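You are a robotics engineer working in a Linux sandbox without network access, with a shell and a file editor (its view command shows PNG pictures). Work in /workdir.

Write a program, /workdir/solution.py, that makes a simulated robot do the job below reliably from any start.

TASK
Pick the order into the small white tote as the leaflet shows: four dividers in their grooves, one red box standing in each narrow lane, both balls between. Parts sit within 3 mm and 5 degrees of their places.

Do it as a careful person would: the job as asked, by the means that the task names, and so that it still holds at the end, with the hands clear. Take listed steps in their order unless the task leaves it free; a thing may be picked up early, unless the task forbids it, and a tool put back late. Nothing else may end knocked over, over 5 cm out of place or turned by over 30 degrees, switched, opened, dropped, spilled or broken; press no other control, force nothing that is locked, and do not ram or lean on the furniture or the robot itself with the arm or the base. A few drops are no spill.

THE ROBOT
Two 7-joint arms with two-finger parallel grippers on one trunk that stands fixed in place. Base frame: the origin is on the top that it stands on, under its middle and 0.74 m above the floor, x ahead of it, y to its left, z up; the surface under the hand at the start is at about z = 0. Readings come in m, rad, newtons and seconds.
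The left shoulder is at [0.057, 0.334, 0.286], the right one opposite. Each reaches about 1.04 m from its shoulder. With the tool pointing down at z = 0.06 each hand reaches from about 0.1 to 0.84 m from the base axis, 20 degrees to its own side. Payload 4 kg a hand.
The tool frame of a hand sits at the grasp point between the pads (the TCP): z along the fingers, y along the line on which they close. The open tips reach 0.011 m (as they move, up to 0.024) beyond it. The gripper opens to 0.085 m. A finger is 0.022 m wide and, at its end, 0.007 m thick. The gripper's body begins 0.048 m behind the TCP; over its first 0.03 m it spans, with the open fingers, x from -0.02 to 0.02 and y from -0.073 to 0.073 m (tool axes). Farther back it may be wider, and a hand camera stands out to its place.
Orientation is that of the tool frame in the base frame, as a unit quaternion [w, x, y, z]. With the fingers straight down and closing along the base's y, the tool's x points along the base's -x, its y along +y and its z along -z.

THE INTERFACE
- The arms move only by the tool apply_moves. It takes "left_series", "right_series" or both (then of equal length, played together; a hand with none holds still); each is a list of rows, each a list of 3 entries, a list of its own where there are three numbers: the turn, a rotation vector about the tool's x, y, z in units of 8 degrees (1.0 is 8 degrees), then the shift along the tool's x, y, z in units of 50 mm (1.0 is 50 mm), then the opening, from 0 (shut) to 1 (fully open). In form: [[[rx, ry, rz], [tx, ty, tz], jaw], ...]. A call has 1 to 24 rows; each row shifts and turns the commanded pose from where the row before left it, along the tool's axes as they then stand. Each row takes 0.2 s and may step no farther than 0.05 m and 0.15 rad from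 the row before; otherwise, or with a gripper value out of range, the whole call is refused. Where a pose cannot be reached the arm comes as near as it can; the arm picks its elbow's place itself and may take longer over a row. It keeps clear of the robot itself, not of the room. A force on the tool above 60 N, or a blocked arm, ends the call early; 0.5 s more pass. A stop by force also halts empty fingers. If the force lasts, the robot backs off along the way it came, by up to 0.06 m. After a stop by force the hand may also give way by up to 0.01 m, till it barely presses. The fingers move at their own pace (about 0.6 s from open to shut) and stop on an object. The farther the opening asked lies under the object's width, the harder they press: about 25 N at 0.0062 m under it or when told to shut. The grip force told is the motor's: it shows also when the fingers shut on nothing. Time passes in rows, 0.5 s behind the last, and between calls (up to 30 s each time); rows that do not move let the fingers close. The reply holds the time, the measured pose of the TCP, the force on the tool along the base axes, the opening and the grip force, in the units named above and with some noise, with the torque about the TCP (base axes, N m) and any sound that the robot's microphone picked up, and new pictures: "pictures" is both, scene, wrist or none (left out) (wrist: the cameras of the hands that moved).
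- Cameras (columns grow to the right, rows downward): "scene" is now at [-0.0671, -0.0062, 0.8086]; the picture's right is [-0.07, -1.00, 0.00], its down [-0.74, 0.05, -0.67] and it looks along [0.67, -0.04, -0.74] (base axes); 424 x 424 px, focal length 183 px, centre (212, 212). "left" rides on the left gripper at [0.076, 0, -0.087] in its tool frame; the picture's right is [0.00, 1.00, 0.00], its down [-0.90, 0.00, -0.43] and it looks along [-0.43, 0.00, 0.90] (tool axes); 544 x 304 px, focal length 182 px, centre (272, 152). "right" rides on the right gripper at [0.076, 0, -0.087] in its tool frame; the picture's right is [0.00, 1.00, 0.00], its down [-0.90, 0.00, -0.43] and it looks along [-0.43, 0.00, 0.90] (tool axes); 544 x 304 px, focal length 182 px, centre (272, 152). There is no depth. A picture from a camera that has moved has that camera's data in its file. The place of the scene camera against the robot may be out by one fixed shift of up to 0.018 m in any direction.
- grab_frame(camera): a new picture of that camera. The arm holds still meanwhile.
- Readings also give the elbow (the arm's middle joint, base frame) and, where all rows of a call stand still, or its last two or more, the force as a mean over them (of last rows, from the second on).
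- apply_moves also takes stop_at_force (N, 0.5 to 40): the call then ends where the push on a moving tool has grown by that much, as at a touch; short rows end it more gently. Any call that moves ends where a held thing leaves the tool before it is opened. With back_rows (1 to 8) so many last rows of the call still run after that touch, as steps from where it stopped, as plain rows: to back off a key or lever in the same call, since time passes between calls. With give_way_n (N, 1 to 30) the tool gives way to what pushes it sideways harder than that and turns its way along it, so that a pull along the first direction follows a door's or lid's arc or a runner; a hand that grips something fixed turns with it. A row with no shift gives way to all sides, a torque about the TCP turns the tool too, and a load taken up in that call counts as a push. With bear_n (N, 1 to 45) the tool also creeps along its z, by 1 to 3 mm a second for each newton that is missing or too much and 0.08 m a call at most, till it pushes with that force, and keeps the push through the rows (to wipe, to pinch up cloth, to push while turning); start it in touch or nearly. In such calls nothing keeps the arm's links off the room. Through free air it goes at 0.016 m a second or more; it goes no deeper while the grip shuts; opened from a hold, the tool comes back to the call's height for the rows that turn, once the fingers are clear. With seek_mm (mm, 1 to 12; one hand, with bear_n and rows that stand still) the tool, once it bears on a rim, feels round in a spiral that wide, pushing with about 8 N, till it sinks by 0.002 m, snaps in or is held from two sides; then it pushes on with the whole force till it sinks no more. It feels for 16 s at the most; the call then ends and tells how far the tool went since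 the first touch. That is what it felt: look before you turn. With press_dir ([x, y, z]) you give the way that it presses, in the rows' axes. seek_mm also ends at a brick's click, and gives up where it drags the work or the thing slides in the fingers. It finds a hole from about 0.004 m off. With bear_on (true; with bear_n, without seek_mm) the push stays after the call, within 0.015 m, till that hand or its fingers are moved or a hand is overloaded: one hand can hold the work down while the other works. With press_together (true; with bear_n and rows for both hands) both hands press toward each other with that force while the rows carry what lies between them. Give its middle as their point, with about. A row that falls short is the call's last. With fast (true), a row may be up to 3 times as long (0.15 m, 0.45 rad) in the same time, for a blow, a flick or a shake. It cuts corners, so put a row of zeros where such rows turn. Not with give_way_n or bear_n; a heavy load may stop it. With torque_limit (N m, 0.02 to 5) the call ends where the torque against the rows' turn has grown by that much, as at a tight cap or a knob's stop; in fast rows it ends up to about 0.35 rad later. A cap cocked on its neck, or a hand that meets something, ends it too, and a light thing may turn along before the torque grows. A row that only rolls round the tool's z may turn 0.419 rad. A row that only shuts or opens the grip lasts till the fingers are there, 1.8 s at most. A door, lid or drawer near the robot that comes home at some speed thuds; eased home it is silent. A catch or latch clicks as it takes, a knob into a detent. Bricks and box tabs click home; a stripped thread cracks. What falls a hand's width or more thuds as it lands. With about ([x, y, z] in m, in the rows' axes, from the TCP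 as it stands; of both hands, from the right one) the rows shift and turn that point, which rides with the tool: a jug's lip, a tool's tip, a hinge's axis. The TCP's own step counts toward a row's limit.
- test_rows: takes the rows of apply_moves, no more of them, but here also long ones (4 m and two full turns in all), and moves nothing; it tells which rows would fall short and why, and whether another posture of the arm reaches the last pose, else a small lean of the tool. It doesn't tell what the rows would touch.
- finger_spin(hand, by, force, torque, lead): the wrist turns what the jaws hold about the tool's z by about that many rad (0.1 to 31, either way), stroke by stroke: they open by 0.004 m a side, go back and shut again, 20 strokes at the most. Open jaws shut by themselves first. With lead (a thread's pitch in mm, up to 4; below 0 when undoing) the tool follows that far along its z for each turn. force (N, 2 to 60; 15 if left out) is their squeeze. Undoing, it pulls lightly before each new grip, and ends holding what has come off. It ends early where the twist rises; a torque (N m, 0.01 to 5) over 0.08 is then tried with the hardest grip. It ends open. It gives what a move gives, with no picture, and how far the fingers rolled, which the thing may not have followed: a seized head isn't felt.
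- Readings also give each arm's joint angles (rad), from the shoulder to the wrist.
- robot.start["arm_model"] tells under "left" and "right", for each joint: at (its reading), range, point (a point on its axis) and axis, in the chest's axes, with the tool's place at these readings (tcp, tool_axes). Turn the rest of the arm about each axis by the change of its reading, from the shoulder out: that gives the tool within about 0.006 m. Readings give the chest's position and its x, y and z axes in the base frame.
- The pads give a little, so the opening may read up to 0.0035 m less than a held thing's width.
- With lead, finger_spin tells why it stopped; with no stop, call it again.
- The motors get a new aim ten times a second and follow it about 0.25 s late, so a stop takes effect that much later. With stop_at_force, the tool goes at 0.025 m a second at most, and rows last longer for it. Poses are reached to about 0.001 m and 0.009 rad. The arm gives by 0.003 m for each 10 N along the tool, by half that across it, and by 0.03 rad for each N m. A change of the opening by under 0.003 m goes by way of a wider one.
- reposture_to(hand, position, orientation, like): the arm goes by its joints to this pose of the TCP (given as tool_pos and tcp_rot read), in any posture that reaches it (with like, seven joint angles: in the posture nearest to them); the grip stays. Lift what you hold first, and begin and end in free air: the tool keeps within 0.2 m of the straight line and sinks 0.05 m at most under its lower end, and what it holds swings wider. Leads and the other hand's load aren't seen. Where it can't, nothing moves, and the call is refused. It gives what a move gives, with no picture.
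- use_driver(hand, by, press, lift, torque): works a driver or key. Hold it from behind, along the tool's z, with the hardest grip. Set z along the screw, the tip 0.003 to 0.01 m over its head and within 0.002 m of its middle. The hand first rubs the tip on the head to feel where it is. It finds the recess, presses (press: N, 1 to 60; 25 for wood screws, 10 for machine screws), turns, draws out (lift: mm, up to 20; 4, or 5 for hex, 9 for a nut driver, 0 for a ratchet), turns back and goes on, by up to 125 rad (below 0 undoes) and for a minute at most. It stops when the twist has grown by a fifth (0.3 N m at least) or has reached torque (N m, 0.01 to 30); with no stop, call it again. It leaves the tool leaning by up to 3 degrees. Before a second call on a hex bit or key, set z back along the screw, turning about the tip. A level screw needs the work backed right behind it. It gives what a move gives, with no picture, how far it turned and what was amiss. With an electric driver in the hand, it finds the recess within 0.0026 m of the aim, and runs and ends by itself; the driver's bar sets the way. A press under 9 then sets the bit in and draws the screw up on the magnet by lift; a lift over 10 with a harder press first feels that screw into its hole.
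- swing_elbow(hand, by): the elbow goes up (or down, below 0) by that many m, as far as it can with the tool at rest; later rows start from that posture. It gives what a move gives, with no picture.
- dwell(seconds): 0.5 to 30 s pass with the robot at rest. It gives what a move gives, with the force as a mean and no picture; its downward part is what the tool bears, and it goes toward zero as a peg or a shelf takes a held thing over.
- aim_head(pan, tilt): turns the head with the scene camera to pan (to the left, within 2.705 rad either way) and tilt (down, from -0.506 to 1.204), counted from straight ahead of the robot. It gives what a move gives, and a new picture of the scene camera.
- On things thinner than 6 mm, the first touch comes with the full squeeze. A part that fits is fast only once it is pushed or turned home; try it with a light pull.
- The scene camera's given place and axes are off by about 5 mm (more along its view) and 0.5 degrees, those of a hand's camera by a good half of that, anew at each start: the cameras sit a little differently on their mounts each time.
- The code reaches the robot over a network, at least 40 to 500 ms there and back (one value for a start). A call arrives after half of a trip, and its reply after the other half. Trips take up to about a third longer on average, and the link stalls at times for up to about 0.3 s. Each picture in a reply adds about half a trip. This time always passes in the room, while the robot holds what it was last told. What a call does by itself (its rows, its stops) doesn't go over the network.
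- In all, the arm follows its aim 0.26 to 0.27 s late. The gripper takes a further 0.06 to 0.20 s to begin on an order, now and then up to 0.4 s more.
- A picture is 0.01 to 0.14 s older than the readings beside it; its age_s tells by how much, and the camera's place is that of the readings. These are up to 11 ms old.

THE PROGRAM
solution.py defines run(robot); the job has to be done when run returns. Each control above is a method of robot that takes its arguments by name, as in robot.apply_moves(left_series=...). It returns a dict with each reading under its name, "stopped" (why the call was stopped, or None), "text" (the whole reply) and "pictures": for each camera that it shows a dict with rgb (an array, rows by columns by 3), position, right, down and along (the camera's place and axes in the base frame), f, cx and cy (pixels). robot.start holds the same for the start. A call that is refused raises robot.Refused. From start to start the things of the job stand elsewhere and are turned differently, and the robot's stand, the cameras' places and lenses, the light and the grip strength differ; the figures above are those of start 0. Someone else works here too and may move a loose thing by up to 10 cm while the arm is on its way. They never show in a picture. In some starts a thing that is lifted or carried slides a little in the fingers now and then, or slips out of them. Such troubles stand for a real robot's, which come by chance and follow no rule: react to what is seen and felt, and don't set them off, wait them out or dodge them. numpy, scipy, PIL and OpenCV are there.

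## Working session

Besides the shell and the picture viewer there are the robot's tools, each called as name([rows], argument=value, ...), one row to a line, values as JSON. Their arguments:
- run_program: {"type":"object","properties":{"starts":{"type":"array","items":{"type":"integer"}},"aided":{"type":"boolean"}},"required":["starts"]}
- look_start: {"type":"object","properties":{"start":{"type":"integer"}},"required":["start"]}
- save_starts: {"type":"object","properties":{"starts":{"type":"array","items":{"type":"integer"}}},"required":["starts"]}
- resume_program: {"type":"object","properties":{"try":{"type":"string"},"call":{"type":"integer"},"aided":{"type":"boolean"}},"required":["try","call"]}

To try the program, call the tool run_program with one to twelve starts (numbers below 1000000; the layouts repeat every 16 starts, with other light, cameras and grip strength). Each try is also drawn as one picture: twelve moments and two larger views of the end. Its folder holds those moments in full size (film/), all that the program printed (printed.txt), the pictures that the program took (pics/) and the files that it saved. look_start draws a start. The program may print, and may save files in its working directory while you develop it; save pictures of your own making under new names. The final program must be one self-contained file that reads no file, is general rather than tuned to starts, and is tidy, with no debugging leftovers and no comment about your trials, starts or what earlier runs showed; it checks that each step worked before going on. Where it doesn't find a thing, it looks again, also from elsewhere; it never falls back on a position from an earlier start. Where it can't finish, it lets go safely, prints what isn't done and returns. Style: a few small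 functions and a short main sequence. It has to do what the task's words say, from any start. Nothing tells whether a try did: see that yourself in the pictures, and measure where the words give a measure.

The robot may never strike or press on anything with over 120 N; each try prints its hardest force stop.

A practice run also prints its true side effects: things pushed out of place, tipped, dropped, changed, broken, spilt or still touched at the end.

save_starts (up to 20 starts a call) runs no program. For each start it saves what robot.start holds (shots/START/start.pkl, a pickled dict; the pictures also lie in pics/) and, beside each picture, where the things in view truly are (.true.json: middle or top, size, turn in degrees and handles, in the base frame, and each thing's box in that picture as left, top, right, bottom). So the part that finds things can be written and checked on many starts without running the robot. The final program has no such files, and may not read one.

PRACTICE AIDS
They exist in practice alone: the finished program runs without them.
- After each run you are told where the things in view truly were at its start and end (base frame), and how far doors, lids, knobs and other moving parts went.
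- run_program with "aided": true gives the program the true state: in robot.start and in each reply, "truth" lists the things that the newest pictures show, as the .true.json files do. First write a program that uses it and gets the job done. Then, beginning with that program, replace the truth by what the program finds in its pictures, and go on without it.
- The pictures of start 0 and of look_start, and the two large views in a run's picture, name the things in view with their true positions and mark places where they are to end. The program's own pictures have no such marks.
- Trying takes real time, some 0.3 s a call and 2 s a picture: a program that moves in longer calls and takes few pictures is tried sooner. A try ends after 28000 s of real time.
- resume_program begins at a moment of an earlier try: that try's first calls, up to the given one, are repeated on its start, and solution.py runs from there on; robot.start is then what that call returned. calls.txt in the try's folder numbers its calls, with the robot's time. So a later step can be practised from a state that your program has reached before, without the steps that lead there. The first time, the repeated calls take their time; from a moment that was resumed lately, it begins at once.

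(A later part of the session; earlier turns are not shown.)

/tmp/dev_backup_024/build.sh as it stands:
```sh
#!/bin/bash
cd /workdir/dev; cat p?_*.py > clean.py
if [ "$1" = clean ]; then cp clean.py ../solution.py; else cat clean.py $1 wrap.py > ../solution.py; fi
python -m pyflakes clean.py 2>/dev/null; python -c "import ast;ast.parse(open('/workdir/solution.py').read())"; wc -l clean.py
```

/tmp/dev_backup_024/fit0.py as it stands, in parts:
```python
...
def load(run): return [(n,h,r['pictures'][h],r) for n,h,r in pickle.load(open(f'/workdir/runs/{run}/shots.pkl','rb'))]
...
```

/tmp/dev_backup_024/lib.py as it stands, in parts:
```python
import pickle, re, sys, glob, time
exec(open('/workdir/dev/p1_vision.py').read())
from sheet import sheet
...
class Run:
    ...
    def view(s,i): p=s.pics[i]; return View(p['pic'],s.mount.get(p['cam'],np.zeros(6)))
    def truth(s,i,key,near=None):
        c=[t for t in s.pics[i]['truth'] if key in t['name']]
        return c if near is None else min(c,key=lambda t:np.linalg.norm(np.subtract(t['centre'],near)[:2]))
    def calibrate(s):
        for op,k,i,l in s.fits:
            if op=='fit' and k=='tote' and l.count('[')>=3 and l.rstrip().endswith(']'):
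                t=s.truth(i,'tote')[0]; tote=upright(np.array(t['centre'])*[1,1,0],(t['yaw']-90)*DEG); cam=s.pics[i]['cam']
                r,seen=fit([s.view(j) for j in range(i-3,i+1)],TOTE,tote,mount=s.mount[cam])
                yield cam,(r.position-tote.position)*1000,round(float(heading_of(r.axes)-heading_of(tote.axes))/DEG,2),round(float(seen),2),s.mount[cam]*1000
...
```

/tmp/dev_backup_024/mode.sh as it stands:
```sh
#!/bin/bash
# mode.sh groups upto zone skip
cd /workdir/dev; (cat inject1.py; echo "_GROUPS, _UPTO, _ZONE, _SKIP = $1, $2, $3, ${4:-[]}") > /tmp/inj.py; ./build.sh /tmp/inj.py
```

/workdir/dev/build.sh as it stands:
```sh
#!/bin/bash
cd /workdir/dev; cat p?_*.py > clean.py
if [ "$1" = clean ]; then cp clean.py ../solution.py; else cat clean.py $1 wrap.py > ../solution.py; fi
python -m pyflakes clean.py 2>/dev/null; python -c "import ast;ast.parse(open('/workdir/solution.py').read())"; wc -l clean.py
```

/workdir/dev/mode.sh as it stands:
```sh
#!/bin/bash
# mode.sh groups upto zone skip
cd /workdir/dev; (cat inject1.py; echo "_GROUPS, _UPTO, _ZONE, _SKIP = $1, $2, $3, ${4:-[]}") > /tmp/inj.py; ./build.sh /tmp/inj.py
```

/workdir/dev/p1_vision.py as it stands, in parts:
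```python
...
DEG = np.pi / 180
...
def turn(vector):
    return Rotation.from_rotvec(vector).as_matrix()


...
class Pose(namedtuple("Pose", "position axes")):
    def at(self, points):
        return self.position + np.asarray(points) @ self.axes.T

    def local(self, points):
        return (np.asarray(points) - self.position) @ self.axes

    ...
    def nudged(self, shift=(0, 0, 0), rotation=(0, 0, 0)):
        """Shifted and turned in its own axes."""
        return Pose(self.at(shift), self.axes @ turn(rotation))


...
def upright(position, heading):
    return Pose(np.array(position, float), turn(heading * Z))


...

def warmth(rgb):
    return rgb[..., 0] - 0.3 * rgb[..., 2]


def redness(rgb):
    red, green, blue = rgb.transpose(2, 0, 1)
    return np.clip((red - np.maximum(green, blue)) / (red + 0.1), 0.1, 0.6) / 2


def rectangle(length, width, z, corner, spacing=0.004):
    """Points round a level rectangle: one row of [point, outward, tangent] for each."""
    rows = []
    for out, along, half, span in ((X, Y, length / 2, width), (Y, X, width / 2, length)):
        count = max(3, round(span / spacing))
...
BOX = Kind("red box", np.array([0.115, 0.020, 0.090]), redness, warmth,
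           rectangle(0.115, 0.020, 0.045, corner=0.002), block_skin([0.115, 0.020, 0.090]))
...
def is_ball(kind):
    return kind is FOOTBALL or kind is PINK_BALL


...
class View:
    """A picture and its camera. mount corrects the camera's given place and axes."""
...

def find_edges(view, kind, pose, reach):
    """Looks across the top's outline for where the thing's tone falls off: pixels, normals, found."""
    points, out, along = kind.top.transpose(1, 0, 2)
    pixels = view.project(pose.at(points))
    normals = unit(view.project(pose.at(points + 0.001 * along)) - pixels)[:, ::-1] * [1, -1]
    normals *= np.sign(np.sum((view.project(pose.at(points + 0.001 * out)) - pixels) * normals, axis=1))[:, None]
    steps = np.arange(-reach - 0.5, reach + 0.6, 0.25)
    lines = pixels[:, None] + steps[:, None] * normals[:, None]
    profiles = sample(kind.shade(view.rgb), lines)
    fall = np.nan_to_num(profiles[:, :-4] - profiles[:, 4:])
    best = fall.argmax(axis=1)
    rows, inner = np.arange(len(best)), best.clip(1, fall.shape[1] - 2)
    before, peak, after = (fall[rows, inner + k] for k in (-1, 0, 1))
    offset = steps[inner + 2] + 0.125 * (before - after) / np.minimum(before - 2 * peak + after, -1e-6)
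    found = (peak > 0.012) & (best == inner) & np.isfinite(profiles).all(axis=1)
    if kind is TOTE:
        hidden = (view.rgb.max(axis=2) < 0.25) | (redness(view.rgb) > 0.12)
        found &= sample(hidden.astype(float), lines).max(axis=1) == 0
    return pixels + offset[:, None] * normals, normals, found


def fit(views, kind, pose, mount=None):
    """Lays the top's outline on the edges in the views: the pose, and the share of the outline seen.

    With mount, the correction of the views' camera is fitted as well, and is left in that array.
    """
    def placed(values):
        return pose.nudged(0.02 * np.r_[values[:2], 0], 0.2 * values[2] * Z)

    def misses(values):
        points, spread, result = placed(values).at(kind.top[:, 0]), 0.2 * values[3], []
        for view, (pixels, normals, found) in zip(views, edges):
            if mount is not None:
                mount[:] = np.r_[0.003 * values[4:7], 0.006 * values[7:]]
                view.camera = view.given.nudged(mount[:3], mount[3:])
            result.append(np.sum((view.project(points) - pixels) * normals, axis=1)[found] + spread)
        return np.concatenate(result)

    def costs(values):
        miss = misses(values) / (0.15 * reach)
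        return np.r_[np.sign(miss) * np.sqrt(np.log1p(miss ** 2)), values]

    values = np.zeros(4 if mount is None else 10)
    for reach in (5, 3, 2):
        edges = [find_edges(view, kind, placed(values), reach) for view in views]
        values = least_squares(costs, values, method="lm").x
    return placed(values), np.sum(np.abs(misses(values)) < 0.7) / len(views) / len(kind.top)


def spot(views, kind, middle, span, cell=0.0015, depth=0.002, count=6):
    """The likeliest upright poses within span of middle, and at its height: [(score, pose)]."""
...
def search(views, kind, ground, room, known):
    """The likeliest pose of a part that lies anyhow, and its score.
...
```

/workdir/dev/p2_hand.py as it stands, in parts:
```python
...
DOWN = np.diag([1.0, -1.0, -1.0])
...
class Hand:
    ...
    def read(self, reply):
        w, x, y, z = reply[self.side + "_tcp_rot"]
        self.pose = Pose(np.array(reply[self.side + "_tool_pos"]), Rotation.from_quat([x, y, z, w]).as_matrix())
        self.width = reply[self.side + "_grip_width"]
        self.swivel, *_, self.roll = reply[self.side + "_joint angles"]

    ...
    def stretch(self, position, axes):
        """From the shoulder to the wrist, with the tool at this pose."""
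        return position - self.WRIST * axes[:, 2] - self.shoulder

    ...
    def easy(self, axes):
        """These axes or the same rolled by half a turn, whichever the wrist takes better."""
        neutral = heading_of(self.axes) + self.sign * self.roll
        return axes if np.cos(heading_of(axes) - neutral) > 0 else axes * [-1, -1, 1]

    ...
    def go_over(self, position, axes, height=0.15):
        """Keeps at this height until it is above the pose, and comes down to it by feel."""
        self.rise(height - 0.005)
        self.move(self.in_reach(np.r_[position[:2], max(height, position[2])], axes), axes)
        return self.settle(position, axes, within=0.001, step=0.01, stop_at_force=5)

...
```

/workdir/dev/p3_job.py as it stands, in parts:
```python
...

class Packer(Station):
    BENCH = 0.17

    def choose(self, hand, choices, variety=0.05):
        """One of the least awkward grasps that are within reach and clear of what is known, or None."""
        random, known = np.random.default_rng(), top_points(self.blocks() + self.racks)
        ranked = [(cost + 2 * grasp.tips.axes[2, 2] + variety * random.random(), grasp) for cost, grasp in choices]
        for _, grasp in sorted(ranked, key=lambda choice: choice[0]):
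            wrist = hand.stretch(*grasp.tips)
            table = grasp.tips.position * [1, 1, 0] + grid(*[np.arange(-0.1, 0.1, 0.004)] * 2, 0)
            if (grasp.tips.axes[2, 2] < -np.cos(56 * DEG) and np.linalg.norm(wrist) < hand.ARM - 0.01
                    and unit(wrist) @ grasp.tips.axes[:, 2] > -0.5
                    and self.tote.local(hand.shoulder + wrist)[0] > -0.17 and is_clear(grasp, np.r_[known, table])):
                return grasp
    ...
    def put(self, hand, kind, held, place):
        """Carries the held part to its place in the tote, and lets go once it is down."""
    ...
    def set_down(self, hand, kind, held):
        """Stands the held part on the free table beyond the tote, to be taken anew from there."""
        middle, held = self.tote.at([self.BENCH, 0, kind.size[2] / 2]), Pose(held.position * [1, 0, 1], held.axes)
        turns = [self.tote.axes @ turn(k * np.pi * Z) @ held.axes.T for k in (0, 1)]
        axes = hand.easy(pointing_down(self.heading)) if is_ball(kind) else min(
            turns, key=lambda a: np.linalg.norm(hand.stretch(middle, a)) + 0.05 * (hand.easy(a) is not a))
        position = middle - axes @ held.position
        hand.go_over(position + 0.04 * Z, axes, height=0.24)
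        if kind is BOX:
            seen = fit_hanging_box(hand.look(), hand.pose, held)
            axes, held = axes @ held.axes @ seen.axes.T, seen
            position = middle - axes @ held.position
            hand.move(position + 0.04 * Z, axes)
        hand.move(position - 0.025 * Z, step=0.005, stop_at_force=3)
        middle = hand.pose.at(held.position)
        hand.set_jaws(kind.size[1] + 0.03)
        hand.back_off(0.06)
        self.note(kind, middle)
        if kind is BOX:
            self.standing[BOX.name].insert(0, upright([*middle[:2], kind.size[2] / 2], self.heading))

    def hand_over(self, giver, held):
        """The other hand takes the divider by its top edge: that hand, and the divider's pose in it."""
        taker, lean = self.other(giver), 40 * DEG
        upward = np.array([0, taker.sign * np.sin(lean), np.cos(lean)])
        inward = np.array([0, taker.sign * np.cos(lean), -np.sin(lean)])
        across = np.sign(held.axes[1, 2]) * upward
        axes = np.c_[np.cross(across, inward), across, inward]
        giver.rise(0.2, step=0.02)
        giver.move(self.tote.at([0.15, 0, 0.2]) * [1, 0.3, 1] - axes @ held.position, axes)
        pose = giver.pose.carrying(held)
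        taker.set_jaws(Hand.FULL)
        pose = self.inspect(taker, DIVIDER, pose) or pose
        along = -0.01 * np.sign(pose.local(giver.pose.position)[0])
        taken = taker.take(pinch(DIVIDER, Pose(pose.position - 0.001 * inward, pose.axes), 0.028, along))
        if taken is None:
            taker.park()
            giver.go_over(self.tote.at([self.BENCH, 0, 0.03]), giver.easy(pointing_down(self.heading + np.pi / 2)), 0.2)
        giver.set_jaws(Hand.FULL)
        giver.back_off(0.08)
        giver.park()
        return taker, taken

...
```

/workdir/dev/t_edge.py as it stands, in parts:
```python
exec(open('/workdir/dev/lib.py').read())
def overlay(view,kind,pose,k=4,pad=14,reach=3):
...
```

View /tmp/s.png

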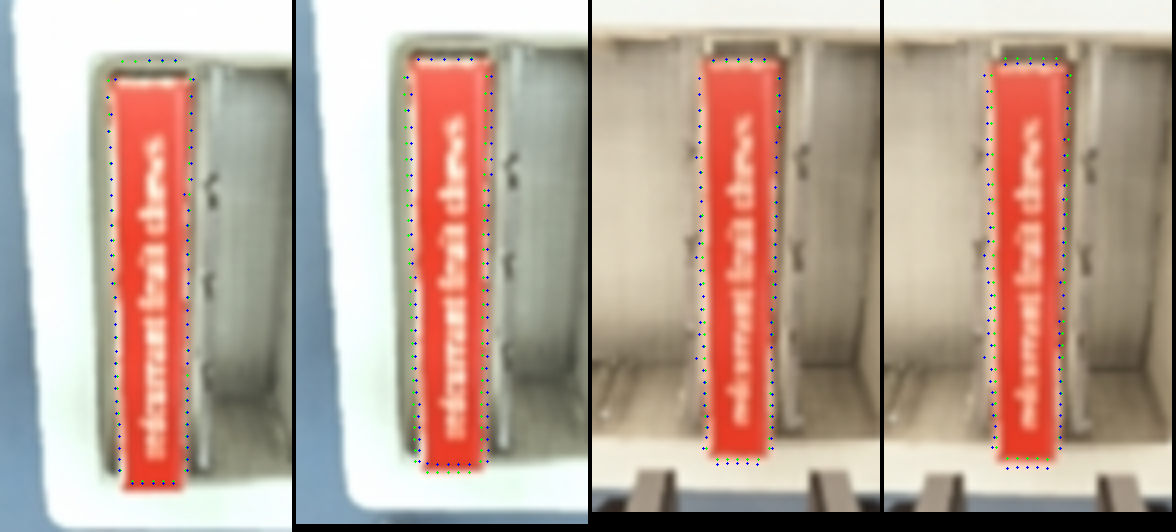

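```bash
cd /workdir/dev && cat > mkbox.py <<'E'
exec(open('/workdir/dev/lib.py').read())
import os
out=[]
for d in sorted(glob.glob('/workdir/runs/0[12]*')):
    name=d.split('/')[-1]
    if name<'016' or not os.path.exists(d+'/pics.pkl'): continue
    r=Run(name)
    try: list(r.calibrate())
    except Exception as e: print(name,e); continue
    prev=None
    for op,k,i,l in r.fits:
        if op!='fit': continue
        m=re.search(r'\[(.*?)\] (\S+) seen (\S+) moved \[(.*?)\] err \[(.*?)\].*tilt (\d+)',l)
        if not m: continue
        f=lambda s:np.array(s.split(),float)/1000
        if k=='tote': prev=(i,f(m[5]),float(m[2]))
        if k=='red box' and m[6]=='90' and np.linalg.norm(f(m[5]))<.006:
            inside=prev and prev[0]==i
            tr=r.truth(i,'red box',f(m[1])); p=r.pics[i]
            out.append((name,p['t'],p['pic'],r.mount[p['cam']].copy(),f(m[1])-f(m[4]),(prev[2] if inside else round(float(m[2])))*DEG,np.array(tr['centre'])+(prev[1] if inside else 0),tr['yaw'],bool(inside)))
pickle.dump(out,open('/tmp/boxset.pkl','wb')); print(len(out),sum(o[-1] for o in out))
E
python mkbox.py; cat > t_box3.py <<'E'
exec(open('/workdir/dev/lib.py').read())
src=open('/workdir/dev/p1_vision.py').read()
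D=pickle.load(open('/tmp/boxset.pkl','rb'))
def test(tag,kind,rng):
    E={True:[],False:[]}; S={True:[],False:[]}
    for name,t,pic,mount,guess,h,true,yaw,inside in D:
        g=upright(guess,h).nudged(rng.normal(0,JIT,3)*[1,1,0])
        p,seen=fit([View(pic,mount)],kind,g); e=(p.position-true)@turn(h*Z)*1000
        if inside is False and np.cos(h+0.4)<0: e=-e
        E[inside].append(e[:2]); S[inside].append(seen)
    for k in (True,False):
        e=np.array(E[k]); print(tag,'in' if k else 'out','mean',e.mean(0).round(2).tolist(),'sd',e.std(0).round(2).tolist(),'max',np.abs(e).max(0).round(1).tolist(),'n>2',int((np.linalg.norm(e,axis=1)>2).sum()),'seen min %.2f p5 %.2f'%(min(S[k]),np.percentile(S[k],5)))
JIT=0.001
test('old',BOX,np.random.default_rng(0))
for w in (1,2,4):
    test('mix%d'%w,BOX._replace(shade=lambda rgb:warmth(rgb)+w*redness(rgb)),np.random.default_rng(0))
exec(src[src.index('def find_edges'):src.index('def fit(')].replace("kind.shade(view.rgb)","(kind.colour if reach > 3 else kind.shade)(view.rgb)"))
test('first colour',BOX,np.random.default_rng(0))
E
time python t_box3.py
```

```text
345 160
old in mean [0.29, 0.03] sd [0.96, 0.62] max [4.3, 1.6] n>2 9 seen min 0.49 p5 0.60
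old out mean [0.13, -0.05] sd [0.94, 0.68] max [7.0, 1.7] n>2 2 seen min 0.82 p5 0.94
mix1 in mean [0.29, -0.07] sd [0.55, 0.52] max [1.9, 1.3] n>2 2 seen min 0.56 p5 0.68
mix1 out mean [0.25, -0.1] sd [0.92, 0.67] max [7.0, 1.6] n>2 1 seen min 0.66 p5 0.84
mix2 in mean [0.32, -0.18] sd [0.58, 0.5] max [2.1, 1.3] n>2 2 seen min 0.68 p5 0.75
mix2 out mean [0.34, -0.2] sd [1.03, 0.66] max [6.9, 1.7] n>2 8 seen min 0.49 p5 0.76
mix4 in mean [0.05, -0.34] sd [0.7, 0.46] max [2.1, 1.3] n>2 1 seen min 0.76 p5 0.81
mix4 out mean [0.55, -0.43] sd [1.21, 0.67] max [7.0, 2.0] n>2 29 seen min 0.57 p5 0.69
first colour in mean [0.62, 0.02] sd [1.31, 0.59] max [4.6, 1.8] n>2 24 seen min 0.53 p5 0.62
first colour out mean [0.09, -0.05] sd [0.79, 0.69] max [1.9, 1.7] n>2 1 seen min 0.88 p5 0.96
real	2m1.558s
user	1m56.624s
sys	0m4.882s
```

```bash
cd /workdir/dev && python - <<'E'
s=open('t_box3.py').read()
s=s[:s.index('JIT=0.001')]+'''JIT=0.0018
M=BOX._replace(shade=lambda rgb:warmth(rgb)+redness(rgb))
M2=BOX._replace(shade=lambda rgb:warmth(rgb)+1.4*redness(rgb))
test('old',BOX,np.random.default_rng(0))
test('mix1',M,np.random.default_rng(0))
test('mix1.4',M2,np.random.default_rng(0))
exec(src[src.index('def fit('):src.index('def spot(')].replace("(5, 3, 2)","(7, 4, 3, 2)"))
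test('mix1 7432',M,np.random.default_rng(0))
exec(src[src.index('def fit('):src.index('def spot(')])
exec(src[src.index('def find_edges'):src.index('def fit(')].replace("kind.shade(view.rgb)","(kind.colour if reach > 3 else kind.shade)(view.rgb)"))
test('first colour mix1',M,np.random.default_rng(0))
'''
open('t_box3.py','w').write(s)
E
python t_box3.py
```

```text
old in mean [0.28, 0.04] sd [0.92, 0.61] max [3.8, 1.6] n>2 9 seen min 0.40 p5 0.60
old out mean [0.14, -0.05] sd [0.95, 0.68] max [7.6, 1.7] n>2 2 seen min 0.82 p5 0.94
mix1 in mean [0.21, -0.08] sd [0.81, 0.52] max [5.2, 1.3] n>2 4 seen min 0.56 p5 0.66
mix1 out mean [0.27, -0.15] sd [0.97, 0.97] max [7.6, 9.7] n>2 4 seen min 0.34 p5 0.84
mix1.4 in mean [0.28, -0.13] sd [0.69, 0.51] max [5.0, 1.3] n>2 3 seen min 0.63 p5 0.71
mix1.4 out mean [0.32, -0.14] sd [0.98, 1.1] max [7.6, 9.7] n>2 5 seen min 0.16 p5 0.76
mix1 7432 in mean [0.28, -0.07] sd [0.56, 0.52] max [1.9, 1.2] n>2 2 seen min 0.56 p5 0.68
mix1 7432 out mean [0.22, -0.1] sd [0.79, 0.67] max [2.0, 1.6] n>2 1 seen min 0.66 p5 0.84
first colour mix1 in mean [0.32, -0.09] sd [0.58, 0.5] max [2.1, 1.2] n>2 4 seen min 0.54 p5 0.68
first colour mix1 out mean [0.31, -0.1] sd [1.35, 0.67] max [15.1, 1.6] n>2 3 seen min 0.63 p5 0.85
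```

```bash
cd /workdir/dev && python - <<'E'
p=open('p1_vision.py').read()
p=p.replace('''def warmth(rgb):
    return rgb[..., 0] - 0.3 * rgb[..., 2]


''','')
p=p.replace('''0.1, 0.6) / 2

''','''0.1, 0.6) / 2


def warmth(rgb):
    return redness(rgb) + rgb[..., 0] - 0.3 * rgb[..., 2]

''',1)
p=p.replace("    for reach in (5, 3, 2):\n","    for reach in (7, 4, 3, 2) if kind is BOX else (5, 3, 2):\n")
open('p1_vision.py','w').write(p)
p=open('p3_job.py').read()
a=p.index("        middle, held = self.tote.at([self.BENCH"); b=p.index("        position = middle - axes @ held.position\n        hand.go_over")
p=p[:a]+'''        def awkwardness(axes):
            return np.linalg.norm(hand.stretch(middle - axes @ held.position, axes)) + 0.05 * (hand.easy(axes) is not axes)

        middle, held = self.bench(hand) + kind.size[2] / 2 * Z, Pose(held.position * [1, 0, 1], held.axes)
        axes = self.tote.axes @ (DOWN if is_ball(kind) else held.axes.T)
        axes = min(axes, turn(np.pi * Z) @ axes, key=awkwardness)
'''+p[b:]
p=p.replace('''class Packer(Station):
    BENCH = 0.17

''','''class Packer(Station):
    def bench(self, hand):
        """A free spot on the table beyond the tote, toward this hand's side."""
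        return self.tote.at([0.17, np.clip(self.tote.local(hand.shoulder)[1], -0.09, 0.09), 0])

''')
p=p.replace("giver.go_over(self.tote.at([self.BENCH, 0, 0.03]), ","giver.go_over(self.bench(giver) + 0.03 * Z, ")
p=p.replace('"""Stands the held part on the free table beyond the tote, to be taken anew from there."""','"""Stands the held part on the bench, to be taken anew from there."""')
open('p3_job.py','w').write(p)
E
grep -n "BENCH" p?_*.py; sed -n 55,72p p1_vision.py; ./mode.sh "[(8,10)]" 10 "(0.0,0.3)" "[]"
```

```text
def upright(position, heading):
    return Pose(np.array(position, float), turn(heading * Z))


# ---------------------------------------------------------------- the things

def whiteness(rgb):
    return rgb.min(axis=2)


def redness(rgb):
    red, green, blue = rgb.transpose(2, 0, 1)
    return np.clip((red - np.maximum(green, blue)) / (red + 0.1), 0.1, 0.6) / 2


def warmth(rgb):
    return redness(rgb) + rgb[..., 0] - 0.3 * rgb[..., 2]

1006 clean.py
```

```bash
cd /workdir/dev && ./mode.sh "[(8,10)]" 10 "(0.05,0.32)" "[]"
```

```text
1006 clean.py
```

run_program(starts=[56,57,58,59,60,61,62,63], aided=true)

```text
start 56: the program ran to its end; ended at 1254 s after 654 calls; force stops 0; side effects: none; picture: runs/026_start56/film.png
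truly, at the start (base frame, m): short divider middle [0.44, 0.209, 0.036], turned 90.0 degrees; short divider middle [0.44, 0.251, 0.036], turned 90.0 degrees; short divider middle [0.44, 0.299, 0.036], turned 90.0 degrees; short divider middle [0.44, 0.341, 0.036], turned 90.0 degrees; small red box middle [0.475, -0.372, 0.05], turned -180.0 degrees; small red box middle [0.475, -0.317, 0.05], turned -180.0 degrees; small red box middle [0.475, -0.262, 0.05], turned -180.0 degrees; small red box middle [0.475, -0.207, 0.05], turned -180.0 degrees; toy football middle [0.595, 0.22, 0.029], turned 100.0 degrees; toy ball middle [0.595, 0.31, 0.029], turned 100.0 degrees; leaflet middle [0.208, 0.033, 0.133], turned 97.0 degrees; small order tote middle [0.475, 0.0, 0.038], turned 90.0 degrees
truly, at the end (base frame, m): short divider middle [0.476, -0.036, 0.036], turned 91.0 degrees; short divider middle [0.475, 0.068, 0.036], turned 90.0 degrees; short divider middle [0.476, -0.072, 0.036], turned 90.0 degrees; short divider middle [0.474, 0.033, 0.036], turned 90.0 degrees; small red box middle [0.477, -0.089, 0.05], turned -179.0 degrees; small red box middle [0.475, -0.054, 0.05], turned -179.0 degrees; small red box middle [0.473, 0.052, 0.05], turned -179.0 degrees; small red box middle [0.474, 0.086, 0.05], turned -179.0 degrees; toy football middle [0.554, 0.11, 0.1], turned 96.0 degrees; toy ball middle [0.446, -0.001, 0.03], turned 102.0 degrees
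1244.9 EV bench D D D fallen over D R R R R DROP123 SLIP(put) FAILED(ootball is to be found) off[-1, -2, 0] roll P elbow 0.43
1249.8 END d1 d1 d1 d1 r1 r1 r2 r1 f[51, 110, 70] p0

start 57: the program ran to its end; ended at 754 s after 438 calls; force stops 0; side effects: none; picture: runs/026_start57/film.png
truly, at the start (base frame, m): short divider middle [0.44, 0.309, 0.036], turned 90.0 degrees; short divider middle [0.44, 0.351, 0.036], turned 90.0 degrees; short divider middle [0.44, 0.399, 0.036], turned 90.0 degrees; short divider middle [0.44, 0.441, 0.036], turned 90.0 degrees; small red box middle [0.475, -0.273, 0.05], turned 180.0 degrees; small red box middle [0.475, -0.218, 0.05], turned 180.0 degrees; small red box middle [0.475, -0.163, 0.05], turned 180.0 degrees; small red box middle [0.475, -0.108, 0.05], turned 180.0 degrees; toy football middle [0.595, 0.32, 0.029], turned 100.0 degrees; toy ball middle [0.595, 0.41, 0.029], turned 100.0 degrees; small order tote middle [0.475, 0.1, 0.038], turned 90.0 degrees; leaflet middle [0.215, -0.021, 0.133], turned 108.0 degrees
truly, at the end (base frame, m): short divider middle [0.475, 0.169, 0.036], turned 90.0 degrees; short divider middle [0.474, 0.029, 0.036], turned 90.0 degrees; short divider middle [0.474, 0.135, 0.036], turned 90.0 degrees; short divider middle [0.476, 0.064, 0.036], turned 90.0 degrees; small red box middle [0.474, 0.012, 0.05], turned 180.0 degrees; small red box middle [0.474, 0.048, 0.05], turned 180.0 degrees; small red box middle [0.474, 0.152, 0.05], turned 180.0 degrees; small red box middle [0.475, 0.187, 0.05], turned -180.0 degrees; toy football middle [0.504, 0.101, 0.03], turned 100.0 degrees; toy ball middle [0.445, 0.1, 0.03], turned -56.0 degrees
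 746.3 EV D D D D off[-2, 0, 0] nudge R R R R F DROP217 SLIP(put) P elbow 0.52
 750.7 END d0 d1 d1 d1 r1 r2 r1 r1 f2 p1

start 58: the program ran to its end; ended at 1023 s after 541 calls; force stops 0; side effects: ord football on the floor; picture: runs/026_start58/film.png
truly, at the start (base frame, m): short divider middle [0.44, 0.309, 0.036], turned 90.0 degrees; short divider middle [0.44, 0.351, 0.036], turned 90.0 degrees; short divider middle [0.44, 0.399, 0.036], turned 90.0 degrees; short divider middle [0.44, 0.441, 0.036], turned 90.0 degrees; small red box middle [0.475, -0.272, 0.05], turned -180.0 degrees; small red box middle [0.475, -0.217, 0.05], turned -180.0 degrees; small red box middle [0.475, -0.162, 0.05], turned -180.0 degrees; small red box middle [0.475, -0.107, 0.05], turned -180.0 degrees; toy football middle [0.595, 0.32, 0.029], turned 100.0 degrees; toy ball middle [0.595, 0.41, 0.029], turned 100.0 degrees; small order tote middle [0.475, 0.1, 0.038], turned 90.0 degrees; leaflet middle [0.197, -0.012, 0.133], turned 102.0 degrees
truly, at the end (base frame, m): short divider middle [0.476, 0.169, 0.036], turned 90.0 degrees; short divider middle [0.474, 0.03, 0.036], turned 90.0 degrees; short divider middle [0.475, 0.134, 0.036], turned 90.0 degrees; short divider middle [0.476, 0.065, 0.036], turned 90.0 degrees; small red box middle [0.475, 0.011, 0.05], turned -180.0 degrees; small red box middle [0.474, 0.047, 0.05], turned 180.0 degrees; small red box middle [0.475, 0.154, 0.05], turned -180.0 degrees; small red box middle [0.476, 0.188, 0.05], turned 180.0 degrees; toy ball middle [0.447, 0.099, 0.03], turned 100.0 degrees
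1016.3 EV D D tool SLIP(put) D D R R R R DROP212 SLIP(put) FAILED(ootball is to be found) P elbow 0.53
1020.0 END d1 d1 d1 d1 r2 r1 r2 r1 f[1001, 983, -745] p2

start 59: the program ran to its end; ended at 1121 s after 522 calls; force stops 0; side effects: none; picture: runs/026_start59/film.png
truly, at the start (base frame, m): short divider middle [0.44, 0.209, 0.036], turned 90.0 degrees; short divider middle [0.44, 0.251, 0.036], turned 90.0 degrees; short divider middle [0.44, 0.299, 0.036], turned 90.0 degrees; short divider middle [0.44, 0.341, 0.036], turned 90.0 degrees; small red box middle [0.475, -0.372, 0.05], turned -180.0 degrees; small red box middle [0.475, -0.317, 0.05], turned -180.0 degrees; small red box middle [0.475, -0.262, 0.05], turned -180.0 degrees; small red box middle [0.475, -0.207, 0.05], turned -180.0 degrees; toy football middle [0.595, 0.22, 0.029], turned 100.0 degrees; toy ball middle [0.595, 0.31, 0.029], turned 100.0 degrees; small order tote middle [0.475, 0.0, 0.038], turned 90.0 degrees; leaflet middle [0.212, 0.048, 0.133], turned 85.0 degrees
truly, at the end (base frame, m): short divider middle [0.475, -0.073, 0.036], turned 90.0 degrees; short divider middle [0.475, 0.033, 0.036], turned 90.0 degrees; short divider middle [0.475, -0.037, 0.036], turned 90.0 degrees; small red box middle [0.475, -0.09, 0.05], turned -180.0 degrees; small red box middle [0.475, -0.054, 0.05], turned -180.0 degrees; small red box middle [0.474, 0.051, 0.05], turned 180.0 degrees; small red box middle [0.475, 0.085, 0.05], turned -180.0 degrees; toy football middle [0.555, 0.109, 0.1], turned 103.0 degrees; toy ball middle [0.445, -0.002, 0.03], turned 101.0 degrees
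1111.4 EV D D D D R R R R DROP132 SLIP(put) FAILED(ootball is to be found) P elbow 0.52
1116.7 END d1 d1 d0 d0 r1 r1 r1 r1 f[51, 111, 70] p1

start 60: the program ran to its end; ended at 1021 s after 481 calls; force stops 0; side effects: ord football on the floor; picture: runs/026_start60/film.png
truly, at the start (base frame, m): short divider middle [0.44, 0.209, 0.036], turned 90.0 degrees; short divider middle [0.44, 0.251, 0.036], turned 90.0 degrees; short divider middle [0.44, 0.299, 0.036], turned 90.0 degrees; short divider middle [0.44, 0.341, 0.036], turned 90.0 degrees; small red box middle [0.475, -0.373, 0.05], turned 180.0 degrees; small red box middle [0.475, -0.318, 0.05], turned 180.0 degrees; small red box middle [0.475, -0.263, 0.05], turned 180.0 degrees; small red box middle [0.475, -0.208, 0.05], turned 180.0 degrees; toy football middle [0.595, 0.22, 0.029], turned 100.0 degrees; toy ball middle [0.595, 0.31, 0.029], turned 100.0 degrees; small order tote middle [0.475, 0.0, 0.038], turned 90.0 degrees; leaflet middle [0.202, -0.014, 0.133], turned 79.0 degrees
truly, at the end (base frame, m): short divider middle [0.476, 0.072, 0.036], turned 90.0 degrees; short divider middle [0.475, -0.068, 0.036], turned 90.0 degrees; short divider middle [0.475, 0.037, 0.036], turned 90.0 degrees; short divider middle [0.475, -0.033, 0.036], turned 90.0 degrees; small red box middle [0.475, -0.085, 0.05], turned 180.0 degrees; small red box middle [0.475, -0.051, 0.05], turned 180.0 degrees; small red box middle [0.475, 0.054, 0.05], turned 180.0 degrees; small red box middle [0.477, 0.09, 0.05], turned 180.0 degrees; toy ball middle [0.446, 0.003, 0.03], turned 100.0 degrees
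1011.1 EV D D D D R R R R DROP189 SLIP(put) FAILED(ootball is to be found) P elbow 0.51
1016.4 END d1 d0 d0 d0 r1 r1 r1 r2 f[186, -772, -745] p1

start 61: the program ran to its end; ended at 1061 s after 533 calls; force stops 0; side effects: ord football on the floor; picture: runs/026_start61/film.png
truly, at the start (base frame, m): short divider middle [0.44, 0.109, 0.036], turned 90.0 degrees; short divider middle [0.44, 0.151, 0.036], turned 90.0 degrees; short divider middle [0.44, 0.199, 0.036], turned 90.0 degrees; short divider middle [0.44, 0.241, 0.036], turned 90.0 degrees; small red box middle [0.475, -0.473, 0.05], turned 180.0 degrees; small red box middle [0.475, -0.418, 0.05], turned 180.0 degrees; small red box middle [0.475, -0.363, 0.05], turned 180.0 degrees; small red box middle [0.475, -0.308, 0.05], turned 180.0 degrees; toy football middle [0.595, 0.12, 0.029], turned 100.0 degrees; toy ball middle [0.595, 0.21, 0.029], turned 100.0 degrees; small order tote middle [0.475, -0.1, 0.038], turned 90.0 degrees; leaflet middle [0.224, 0.022, 0.133], turned 89.0 degrees
truly, at the end (base frame, m): short divider middle [0.475, -0.172, 0.036], turned 90.0 degrees; short divider middle [0.475, -0.066, 0.036], turned 89.0 degrees; short divider middle [0.475, -0.137, 0.036], turned 90.0 degrees; small red box middle [0.474, -0.19, 0.05], turned 180.0 degrees; small red box middle [0.474, -0.154, 0.05], turned -179.0 degrees; small red box middle [0.475, -0.05, 0.05], turned 180.0 degrees; small red box middle [0.475, -0.014, 0.05], turned -180.0 degrees; toy ball middle [0.446, -0.101, 0.03], turned 100.0 degrees
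1052.7 EV D D D D R R tool SLIP(put) R off[2, 0, 0] nudge R DROP67 SLIP(put) FAILED(ootball is to be found) P elbow 0.52
1057.1 END d2 d1 d0 d1 r2 r1 r2 r1 f[863, -138, -745] p0

start 62: the program ran to its end; ended at 759 s after 430 calls; force stops 0; side effects: none; picture: runs/026_start62/film.png
truly, at the start (base frame, m): short divider middle [0.44, 0.309, 0.036], turned 90.0 degrees; short divider middle [0.44, 0.351, 0.036], turned 90.0 degrees; short divider middle [0.44, 0.399, 0.036], turned 90.0 degrees; short divider middle [0.44, 0.441, 0.036], turned 90.0 degrees; small red box middle [0.475, -0.273, 0.05], turned 180.0 degrees; small red box middle [0.475, -0.218, 0.05], turned 180.0 degrees; small red box middle [0.475, -0.163, 0.05], turned 180.0 degrees; small red box middle [0.475, -0.108, 0.05], turned 180.0 degrees; toy football middle [0.595, 0.32, 0.029], turned 100.0 degrees; toy ball middle [0.595, 0.41, 0.029], turned 100.0 degrees; leaflet middle [0.214, 0.011, 0.133], turned 85.0 degrees; small order tote middle [0.475, 0.1, 0.038], turned 90.0 degrees
truly, at the end (base frame, m): short divider middle [0.476, 0.167, 0.036], turned 90.0 degrees; short divider middle [0.476, 0.027, 0.036], turned 90.0 degrees; short divider middle [0.476, 0.132, 0.036], turned 90.0 degrees; short divider middle [0.476, 0.062, 0.036], turned 90.0 degrees; small red box middle [0.475, 0.011, 0.05], turned 180.0 degrees; small red box middle [0.474, 0.045, 0.05], turned 180.0 degrees; small red box middle [0.475, 0.151, 0.05], turned 180.0 degrees; small red box middle [0.475, 0.186, 0.05], turned 180.0 degrees; toy football middle [0.504, 0.097, 0.03], turned 79.0 degrees; toy ball middle [0.446, 0.097, 0.03], turned 100.0 degrees
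 752.3 EV D D D D R R R R DROP152 SLIP(put) F P elbow 0.53
 756.8 END d2 d1 d2 d1 r1 r1 r1 r1 f1 p1

start 63: the program ran to its end; ended at 989 s after 536 calls; force stops 0; side effects: ord football on the floor; picture: runs/026_start63/film.png
truly, at the start (base frame, m): short divider middle [0.44, 0.109, 0.036], turned 90.0 degrees; short divider middle [0.44, 0.151, 0.036], turned 90.0 degrees; short divider middle [0.44, 0.199, 0.036], turned 90.0 degrees; short divider middle [0.44, 0.241, 0.036], turned 90.0 degrees; small red box middle [0.475, -0.472, 0.05], turned -180.0 degrees; small red box middle [0.475, -0.417, 0.05], turned -180.0 degrees; small red box middle [0.475, -0.362, 0.05], turned -180.0 degrees; small red box middle [0.475, -0.307, 0.05], turned -180.0 degrees; toy football middle [0.595, 0.12, 0.029], turned 100.0 degrees; toy ball middle [0.595, 0.21, 0.029], turned 100.0 degrees; small order tote middle [0.475, -0.1, 0.038], turned 90.0 degrees; leaflet middle [0.208, 0.03, 0.133], turned 80.0 degrees
truly, at the end (base frame, m): short divider middle [0.475, -0.067, 0.036], turned 90.0 degrees; short divider middle [0.474, -0.137, 0.036], turned 90.0 degrees; small red box middle [0.475, -0.19, 0.05], turned -180.0 degrees; small red box middle [0.474, -0.153, 0.05], turned -179.0 degrees; small red box middle [0.475, -0.048, 0.05], turned 180.0 degrees; small red box middle [0.475, -0.016, 0.05], turned -180.0 degrees; toy ball middle [0.445, -0.103, 0.03], turned 100.0 degrees
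 983.1 EV D D D D R R R off[3, 0, 0] nudge R DROP57 SLIP(put) FAILED(ootball is to be found) P elbow 0.51
 986.6 END d0 d0 d1 d0 r1 r2 r2 r2 f[909, -394, -745] p1
```

```bash
cd /workdir; cat > dev/t_slips.py <<'E'
import re,glob,sys
n={}
for f in sorted(glob.glob('/workdir/runs/*/log.txt')):
    name=f.split('/')[-2]
    if name[:3]<sys.argv[1]: continue
    L=open(f).read().split('\n'); put=None
    for i,l in enumerate(L):
        m=re.search(r'> (put|set_down|hand_over) #\d+ \w+ ?(.*)',l)
        if m: put=(float(l.split()[0]),m[1],m[2],i); n[m[2]]=n.get(m[2],0)+(m[1]=='put')
        if l.endswith(' SLIP') and put and not any('DROP' in x for x in L[put[3]:i]):
            mv=[x for x in L[put[3]:i] if re.search(r'#\d+ [lr] \[',x)]
            m=re.search(r'\[(.*?)\] err \[(.*?)\]',mv[-1]); a=[float(v) for v in m[1].split()]; e=[float(v) for v in m[2].split()]
            print(name,put[1],put[2],'move',len(mv),'dt %.1f'%(float(l.split()[0])-put[0]),'goal',[round(v) for v in a],'err',[round(v) for v in e])
print(n)
E
python dev/t_slips.py 012; awk '$1<330' runs/026_start56/log.txt | grep -vE "   pic |fit tote" | sed -n 18,75p | cut -c1-140
```

```text
016_start1 put divider move 1 dt 2.1 goal [-36, 252, 150] err [0, -1, 1]
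016_start1 put red box move 1 dt 2.4 goal [-2, -369, 212] err [0, -1, -4]
016_start2 put red box move 1 dt 2.4 goal [-2, -373, 212] err [0, 1, -7]
016_start37 put red box move 1 dt 2.3 goal [-2, -264, 212] err [-1, 0, -8]
016_start6 put divider move 1 dt 2.1 goal [-35, 208, 150] err [3, 3, -2]
016_start6 put divider move 1 dt 2.2 goal [-36, 251, 152] err [-2, -2, 0]
017_start24 hand_over  move 2 dt 8.0 goal [82, 14, 211] err [8, 10, 0]
017_start24 hand_over  move 2 dt 6.8 goal [166, -10, 210] err [-6, 0, -3]
018_start26 put divider move 2 dt 3.9 goal [0, 70, 151] err [0, 0, -1]
018_start27 put divider move 2 dt 3.6 goal [0, 70, 150] err [-1, -1, -1]
019_start19 put divider move 1 dt 2.1 goal [-36, 209, 150] err [0, 1, 2]
019_start19 put divider move 1 dt 2.1 goal [-36, 344, 150] err [-1, -1, 0]
020_start27 set_down divider move 3 dt 9.6 goal [170, 0, 95] err [0, 1, 0]
020_start27 set_down divider move 3 dt 9.6 goal [170, 0, 95] err [0, 1, 0]
020_start27 hand_over  move 15 dt 28.9 goal [170, 0, 200] err [-1, -1, 0]
021_start45 put divider move 2 dt 5.0 goal [0, -35, 172] err [-6, 44, 2]
021_start45 set_down red box move 1 dt 2.5 goal [59, -264, 235] err [0, 1, 0]
021_start47 put red box move 1 dt 2.0 goal [2, -316, 212] err [0, 1, 0]
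022_start41 put red box move 1 dt 2.2 goal [1, -208, 212] err [0, -2, -12]
022_start41 put red box move 1 dt 2.2 goal [0, -372, 212] err [1, 0, -12]
022_start44 put red box move 1 dt 2.0 goal [0, -207, 212] err [0, 0, -8]
022_start45 put red box move 1 dt 2.2 goal [0, -318, 212] err [1, -1, -13]
023_start38 set_down red box move 1 dt 1.2 goal [-1, -140, 235] err [0, -1, -95]
023_start41 put red box move 2 dt 5.1 goal [0, 52, 212] err [-1, 0, 2]
023_start47 put red box move 1 dt 2.2 goal [1, -208, 212] err [2, 1, 1]
024_start48 put red box move 5 dt 11.6 goal [0, -52, 112] err [1, 1, 7]
025_start38 put red box move 1 dt 2.1 goal [6, -318, 212] err [-2, 0, -16]
025_start41 put red box move 2 dt 4.8 goal [0, -88, 212] err [2, 0, 0]
025_start49 put red box move 1 dt 2.3 goal [0, -208, 212] err [2, 2, 1]
025_start55 put divider move 1 dt 2.4 goal [-35, 344, 172] err [0, -3, -2]
025_start55 put red box move 1 dt 2.2 goal [1, -206, 213] err [2, 0, 0]
026_start58 put divider move 1 dt 2.0 goal [-38, 299, 171] err [0, 1, -8]
026_start61 put red box move 1 dt 2.3 goal [2, -316, 212] err [-1, 0, 1]
{'divider': 257, 'red box': 214, 'football': 20, 'pink ball': 20, '': 0}
  49.2 > take #28
  51.1    #29 l [-52.8 211.2 181.5] err [ 0.  -0.1 -0.1] w 22.7 j7 -0.36 F [-0.4  0.4 -0.4]  
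  51.9    #30 l [-34.3 210.5 150. ] err [-0.1  0.5 -0.8] w 22.7 j7 -0.36 F [0.1 0.1 0. ]  
  54.1    #31 l [-34.3 210.5 110. ] err [ 0.3 -0.5 -0.2] w 22.7 j7 -0.37 F [ 0.7  0.5 -0.3] 5 
  56.8    #32 l [-34.3 210.5  59.9] err [ 0.2 -0.2 -0.2] w 22.7 j7 -0.38 F [-0.1  0.2  0. ] 4 
  57.8    #33 l [-34.1 210.3  59.7] err [ 0.  -1.   0.2] w 3.2 j7 -0.38 F [ 0.8 -3.4 -0.4]  
  57.8 > put #33 left divider
  59.8    #34 l [-34.1 209.3 171.9] err [0.2 1.1 0.9] w 3.2 j7 -0.35 F [-0.2  0.3  0.2]  
  61.2    #35 l [  0.2  70.  171.9] err [ 0.4  0.6 -1.7] w 3.2 j7 -0.61 F [-0.1  1.3 -0.9]  
  62.4    #37 l [  0.2  70.  166.9] err [-0.7 -0.8 -0.3] w 3.2 j7 -0.62 F [-0.1 -0.7 -2. ]  
  63.2    #38 l [  0.2  70.  166.9] err [0.2 0.4 1.1] w 3.2 j7 -0.62 F [-0.1 -0.1  0.8]  
  64.0    #39 l [  0.2  70.  166.9] err [ 0.1  0.6 -0.2] w 3.2 j7 -0.62 F [0.  0.2 0.6]  
  66.0    #40 l [  0.2  70.  131.9] err [-0.4 -0.3  0.1] w 3.2 j7 -0.62 F [0.1 1.  0.5] 4 
  67.7    TEXT touch
  67.7    #41 l [ 0.2 70.  47.9] err [ 0.  -0.9 68.4] w 3.2 j7 -0.63 F [-0.6  0.   1.3] 4 
  69.0    #42 l [  0.2  69.1 171.9] err [-0.2  0.2  0.5] w 3.2 j7 -0.62 F [ 0.6  0.4 -0.2]  
  70.1    #44 l [  3.2  70.  166.9] err [-0.  -0.8 -0.7] w 3.2 j7 -0.62 F [ 0.   0.1 -1.2]  
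  71.0    #45 l [  3.2  70.  166.9] err [-0.   0.5  0.6] w 3.2 j7 -0.62 F [0.8 0.5 0. ]  
  71.8    #46 l [  3.2  70.  166.9] err [-0.   0.4  0.5] w 3.2 j7 -0.62 F [-0.3 -0.3 -0.3]  
  74.0    #47 l [  3.2  70.  131.9] err [-0.6 -0.9 -0.7] w 3.2 j7 -0.63 F [ 0.  -0.1 -0.6] 4 
  74.8    #48 l [  3.2  70.  131.9] err [ 0.8  0.2 -0.4] w 3.2 j7 -0.63 F [-0.7  0.2  1.2] 4 
  75.7    #49 l [  3.2  70.  131.9] err [-0.3  0.   1. ] w 3.2 j7 -0.63 F [-0.8 -0.4 -0.6] 4 
  76.5    #50 l [  3.2  70.  131.9] err [-0.3 -0.9 -0.5] w 3.2 j7 -0.63 F [ 0.2  0.7 -0.2] 4 
  78.1    TEXT touch
  78.1    #51 l [ 3.2 70.  47.9] err [-0.   0.  68.2] w 3.2 j7 -0.63 F [ 0.1  0.2 -0.3] 4 
  79.3    #52 l [  3.2  70.  171.9] err [-0.5 -0.3  0.2] w 3.2 j7 -0.62 F [-0.5 -0.1 -0.4]  
  80.5    #54 l [ -4.8  70.  166.9] err [-0.2  0.9  0.5] w 3.2 j7 -0.62 F [ 0.9 -0.8 -1. ]  
  81.3    #55 l [ -4.8  70.  166.9] err [-0.1 -0.2 -0.7] w 3.2 j7 -0.62 F [-0.3 -0.3 -0.3]  
  82.1    #56 l [ -4.8  70.  166.9] err [0.8 0.2 0.6] w 3.2 j7 -0.62 F [ 0.2 -0.4  0.6]  
  83.0    #57 l [ -4.8  70.  166.9] err [ 0.  -0.2 -0.8] w 3.2 j7 -0.62 F [0.3 0.4 0.9]  
  85.0    #58 l [ -4.8  70.  131.9] err [-0.3 -0.4  0.2] w 3.2 j7 -0.63 F [-0.2 -1.1  0.7] 4 
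  86.1    TEXT touch
  86.1    #59 l [-4.8 70.  47.9] err [ 0.1 -0.5 81. ] w 3.2 j7 -0.63 F [ 0.4 -0.7 -0.1] 4 
  87.4    #60 l [ -4.7  69.5 171.9] err [-0.2 -0.1  0.8] w 3.2 j7 -0.62 F [ 0.3  0.3 -0.2]  
  87.4 > set_down #60 left divider
  88.5    #61 l [ -4.9  69.4 235. ] err [-0.2 -0.4 -0.4] w 3.2 j7 -0.61 F [ 0.4 -0.5 -0.9]  
  90.2    #62 l [170.2  90.  240. ] err [ 1.2  1.  -0.7] w 3.2 j7 -0.41 F [-0.7 -0.4 -0.9]  
  96.5    #63 l [170.2  90.   94.9] err [-1.1 -0.5  1.5] w 3.2 j7 -0.42 F [ 0.6  0.6 -0.4] 5 
  97.3    #64 l [170.2  90.   94.9] err [-0.2 -0.3  0. ] w 3.2 j7 -0.42 F [-0.5 -0.2 -1.7] 5 
 100.0    TEXT touch
 100.0    #65 l [170.2  90.   29.9] err [ 0.3 -0.6 26.5] w 3.2 j7 -0.42 F [-0.8 -0.5  0.2] 3 
 100.0    HELD []
 101.4    #67 l [170.5  89.4  56.4] err [0. 0. 0.] w 32.9 j7 -0.42 F [-0.4  0.1 -0.2]  
 102.8    #68 l [170.5  89.4 116.4] err [-0.4 -0.5 -0.1] w 32.9 j7 -0.42 F [ 1.   0.3 -0.4]  
 103.7    #69 l [170.1  88.9 140. ] err [-0.3 -0.2 -0.5] w 32.9 j7 -0.42 F [ 0.1  0.4 -0.7]  
 105.3    #70 l [-19.  70. 180.] err [ 0.2  1.5 -0.4] w 32.9 j7 -0.62 F [-0.1 -0.2  0.5]  
 106.4 fit divider [475.9  68.9  36. ] -3.08 seen 0.26 moved [-1.1  0.7  0. ] err [-173.1   12.9   34. ] yaw -3.1 tilt 90
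 108.4    #73 l [-18.4  71.2 310. ] err [-0.4  0.   0.2] w 32.9 j7 -0.61 F [0.4 0.2 0.6]  
 111.2    #74 l [-25.  451.6 350. ] err [ 2.1 -0.5  1.8] w 32.9 j7 0.34 F [ 0.4 -0.1 -0.2]  
 112.0    #75 r [ -29.6 -448.2  349.5] err [-0.2 -0.3  0. ] w 85.3 j7 0.19 F [-0.5 -0.4 -0.4]  
 115.4    #76 r [-31. -80. 288.] err [-0.2  0.   0.8] w 85.3 j7 -0.79 F [-0.2  0.3  0.5]  
 116.6 spot tote 1.2s [(1.0, 474, -7, 0)]
 121.2    #79 r [-25.7  30.6 228. ] err [-1.1 -0.5 -1.1] w 85.3 j7 -1.77 F [0.  0.4 0.3]  
 126.9    #82 r [  0. -40. 228.] err [-0.3 -0.5 -1. ] w 85.3 j7 0.50 F [-0.4  1.1 -0.2]  
 131.4    #85 r [-46.  60. 188.] err [0.1 1.2 0.4] w 85.3 j7 -1.09 F [-0.4  1.5 -0.7]  
 134.1    #88 r [-44.6  58.  188.1] err [0. 0. 0.] w 85.3 j7 -1.08 F [-0.2  0.5  0.4]  
 134.9    #89 r [-44.6  58.  193. ] err [0.1 0.1 0.5] w 85.3 j7 -1.08 F [-1.4  0.9  0.8]  
 136.6    #90 r [ -61.6 -100.4  243. ] err [ 0.8 -1.2  0. ] w 85.3 j7 -0.81 F [ 0.5 -0.1  0.4]  
```

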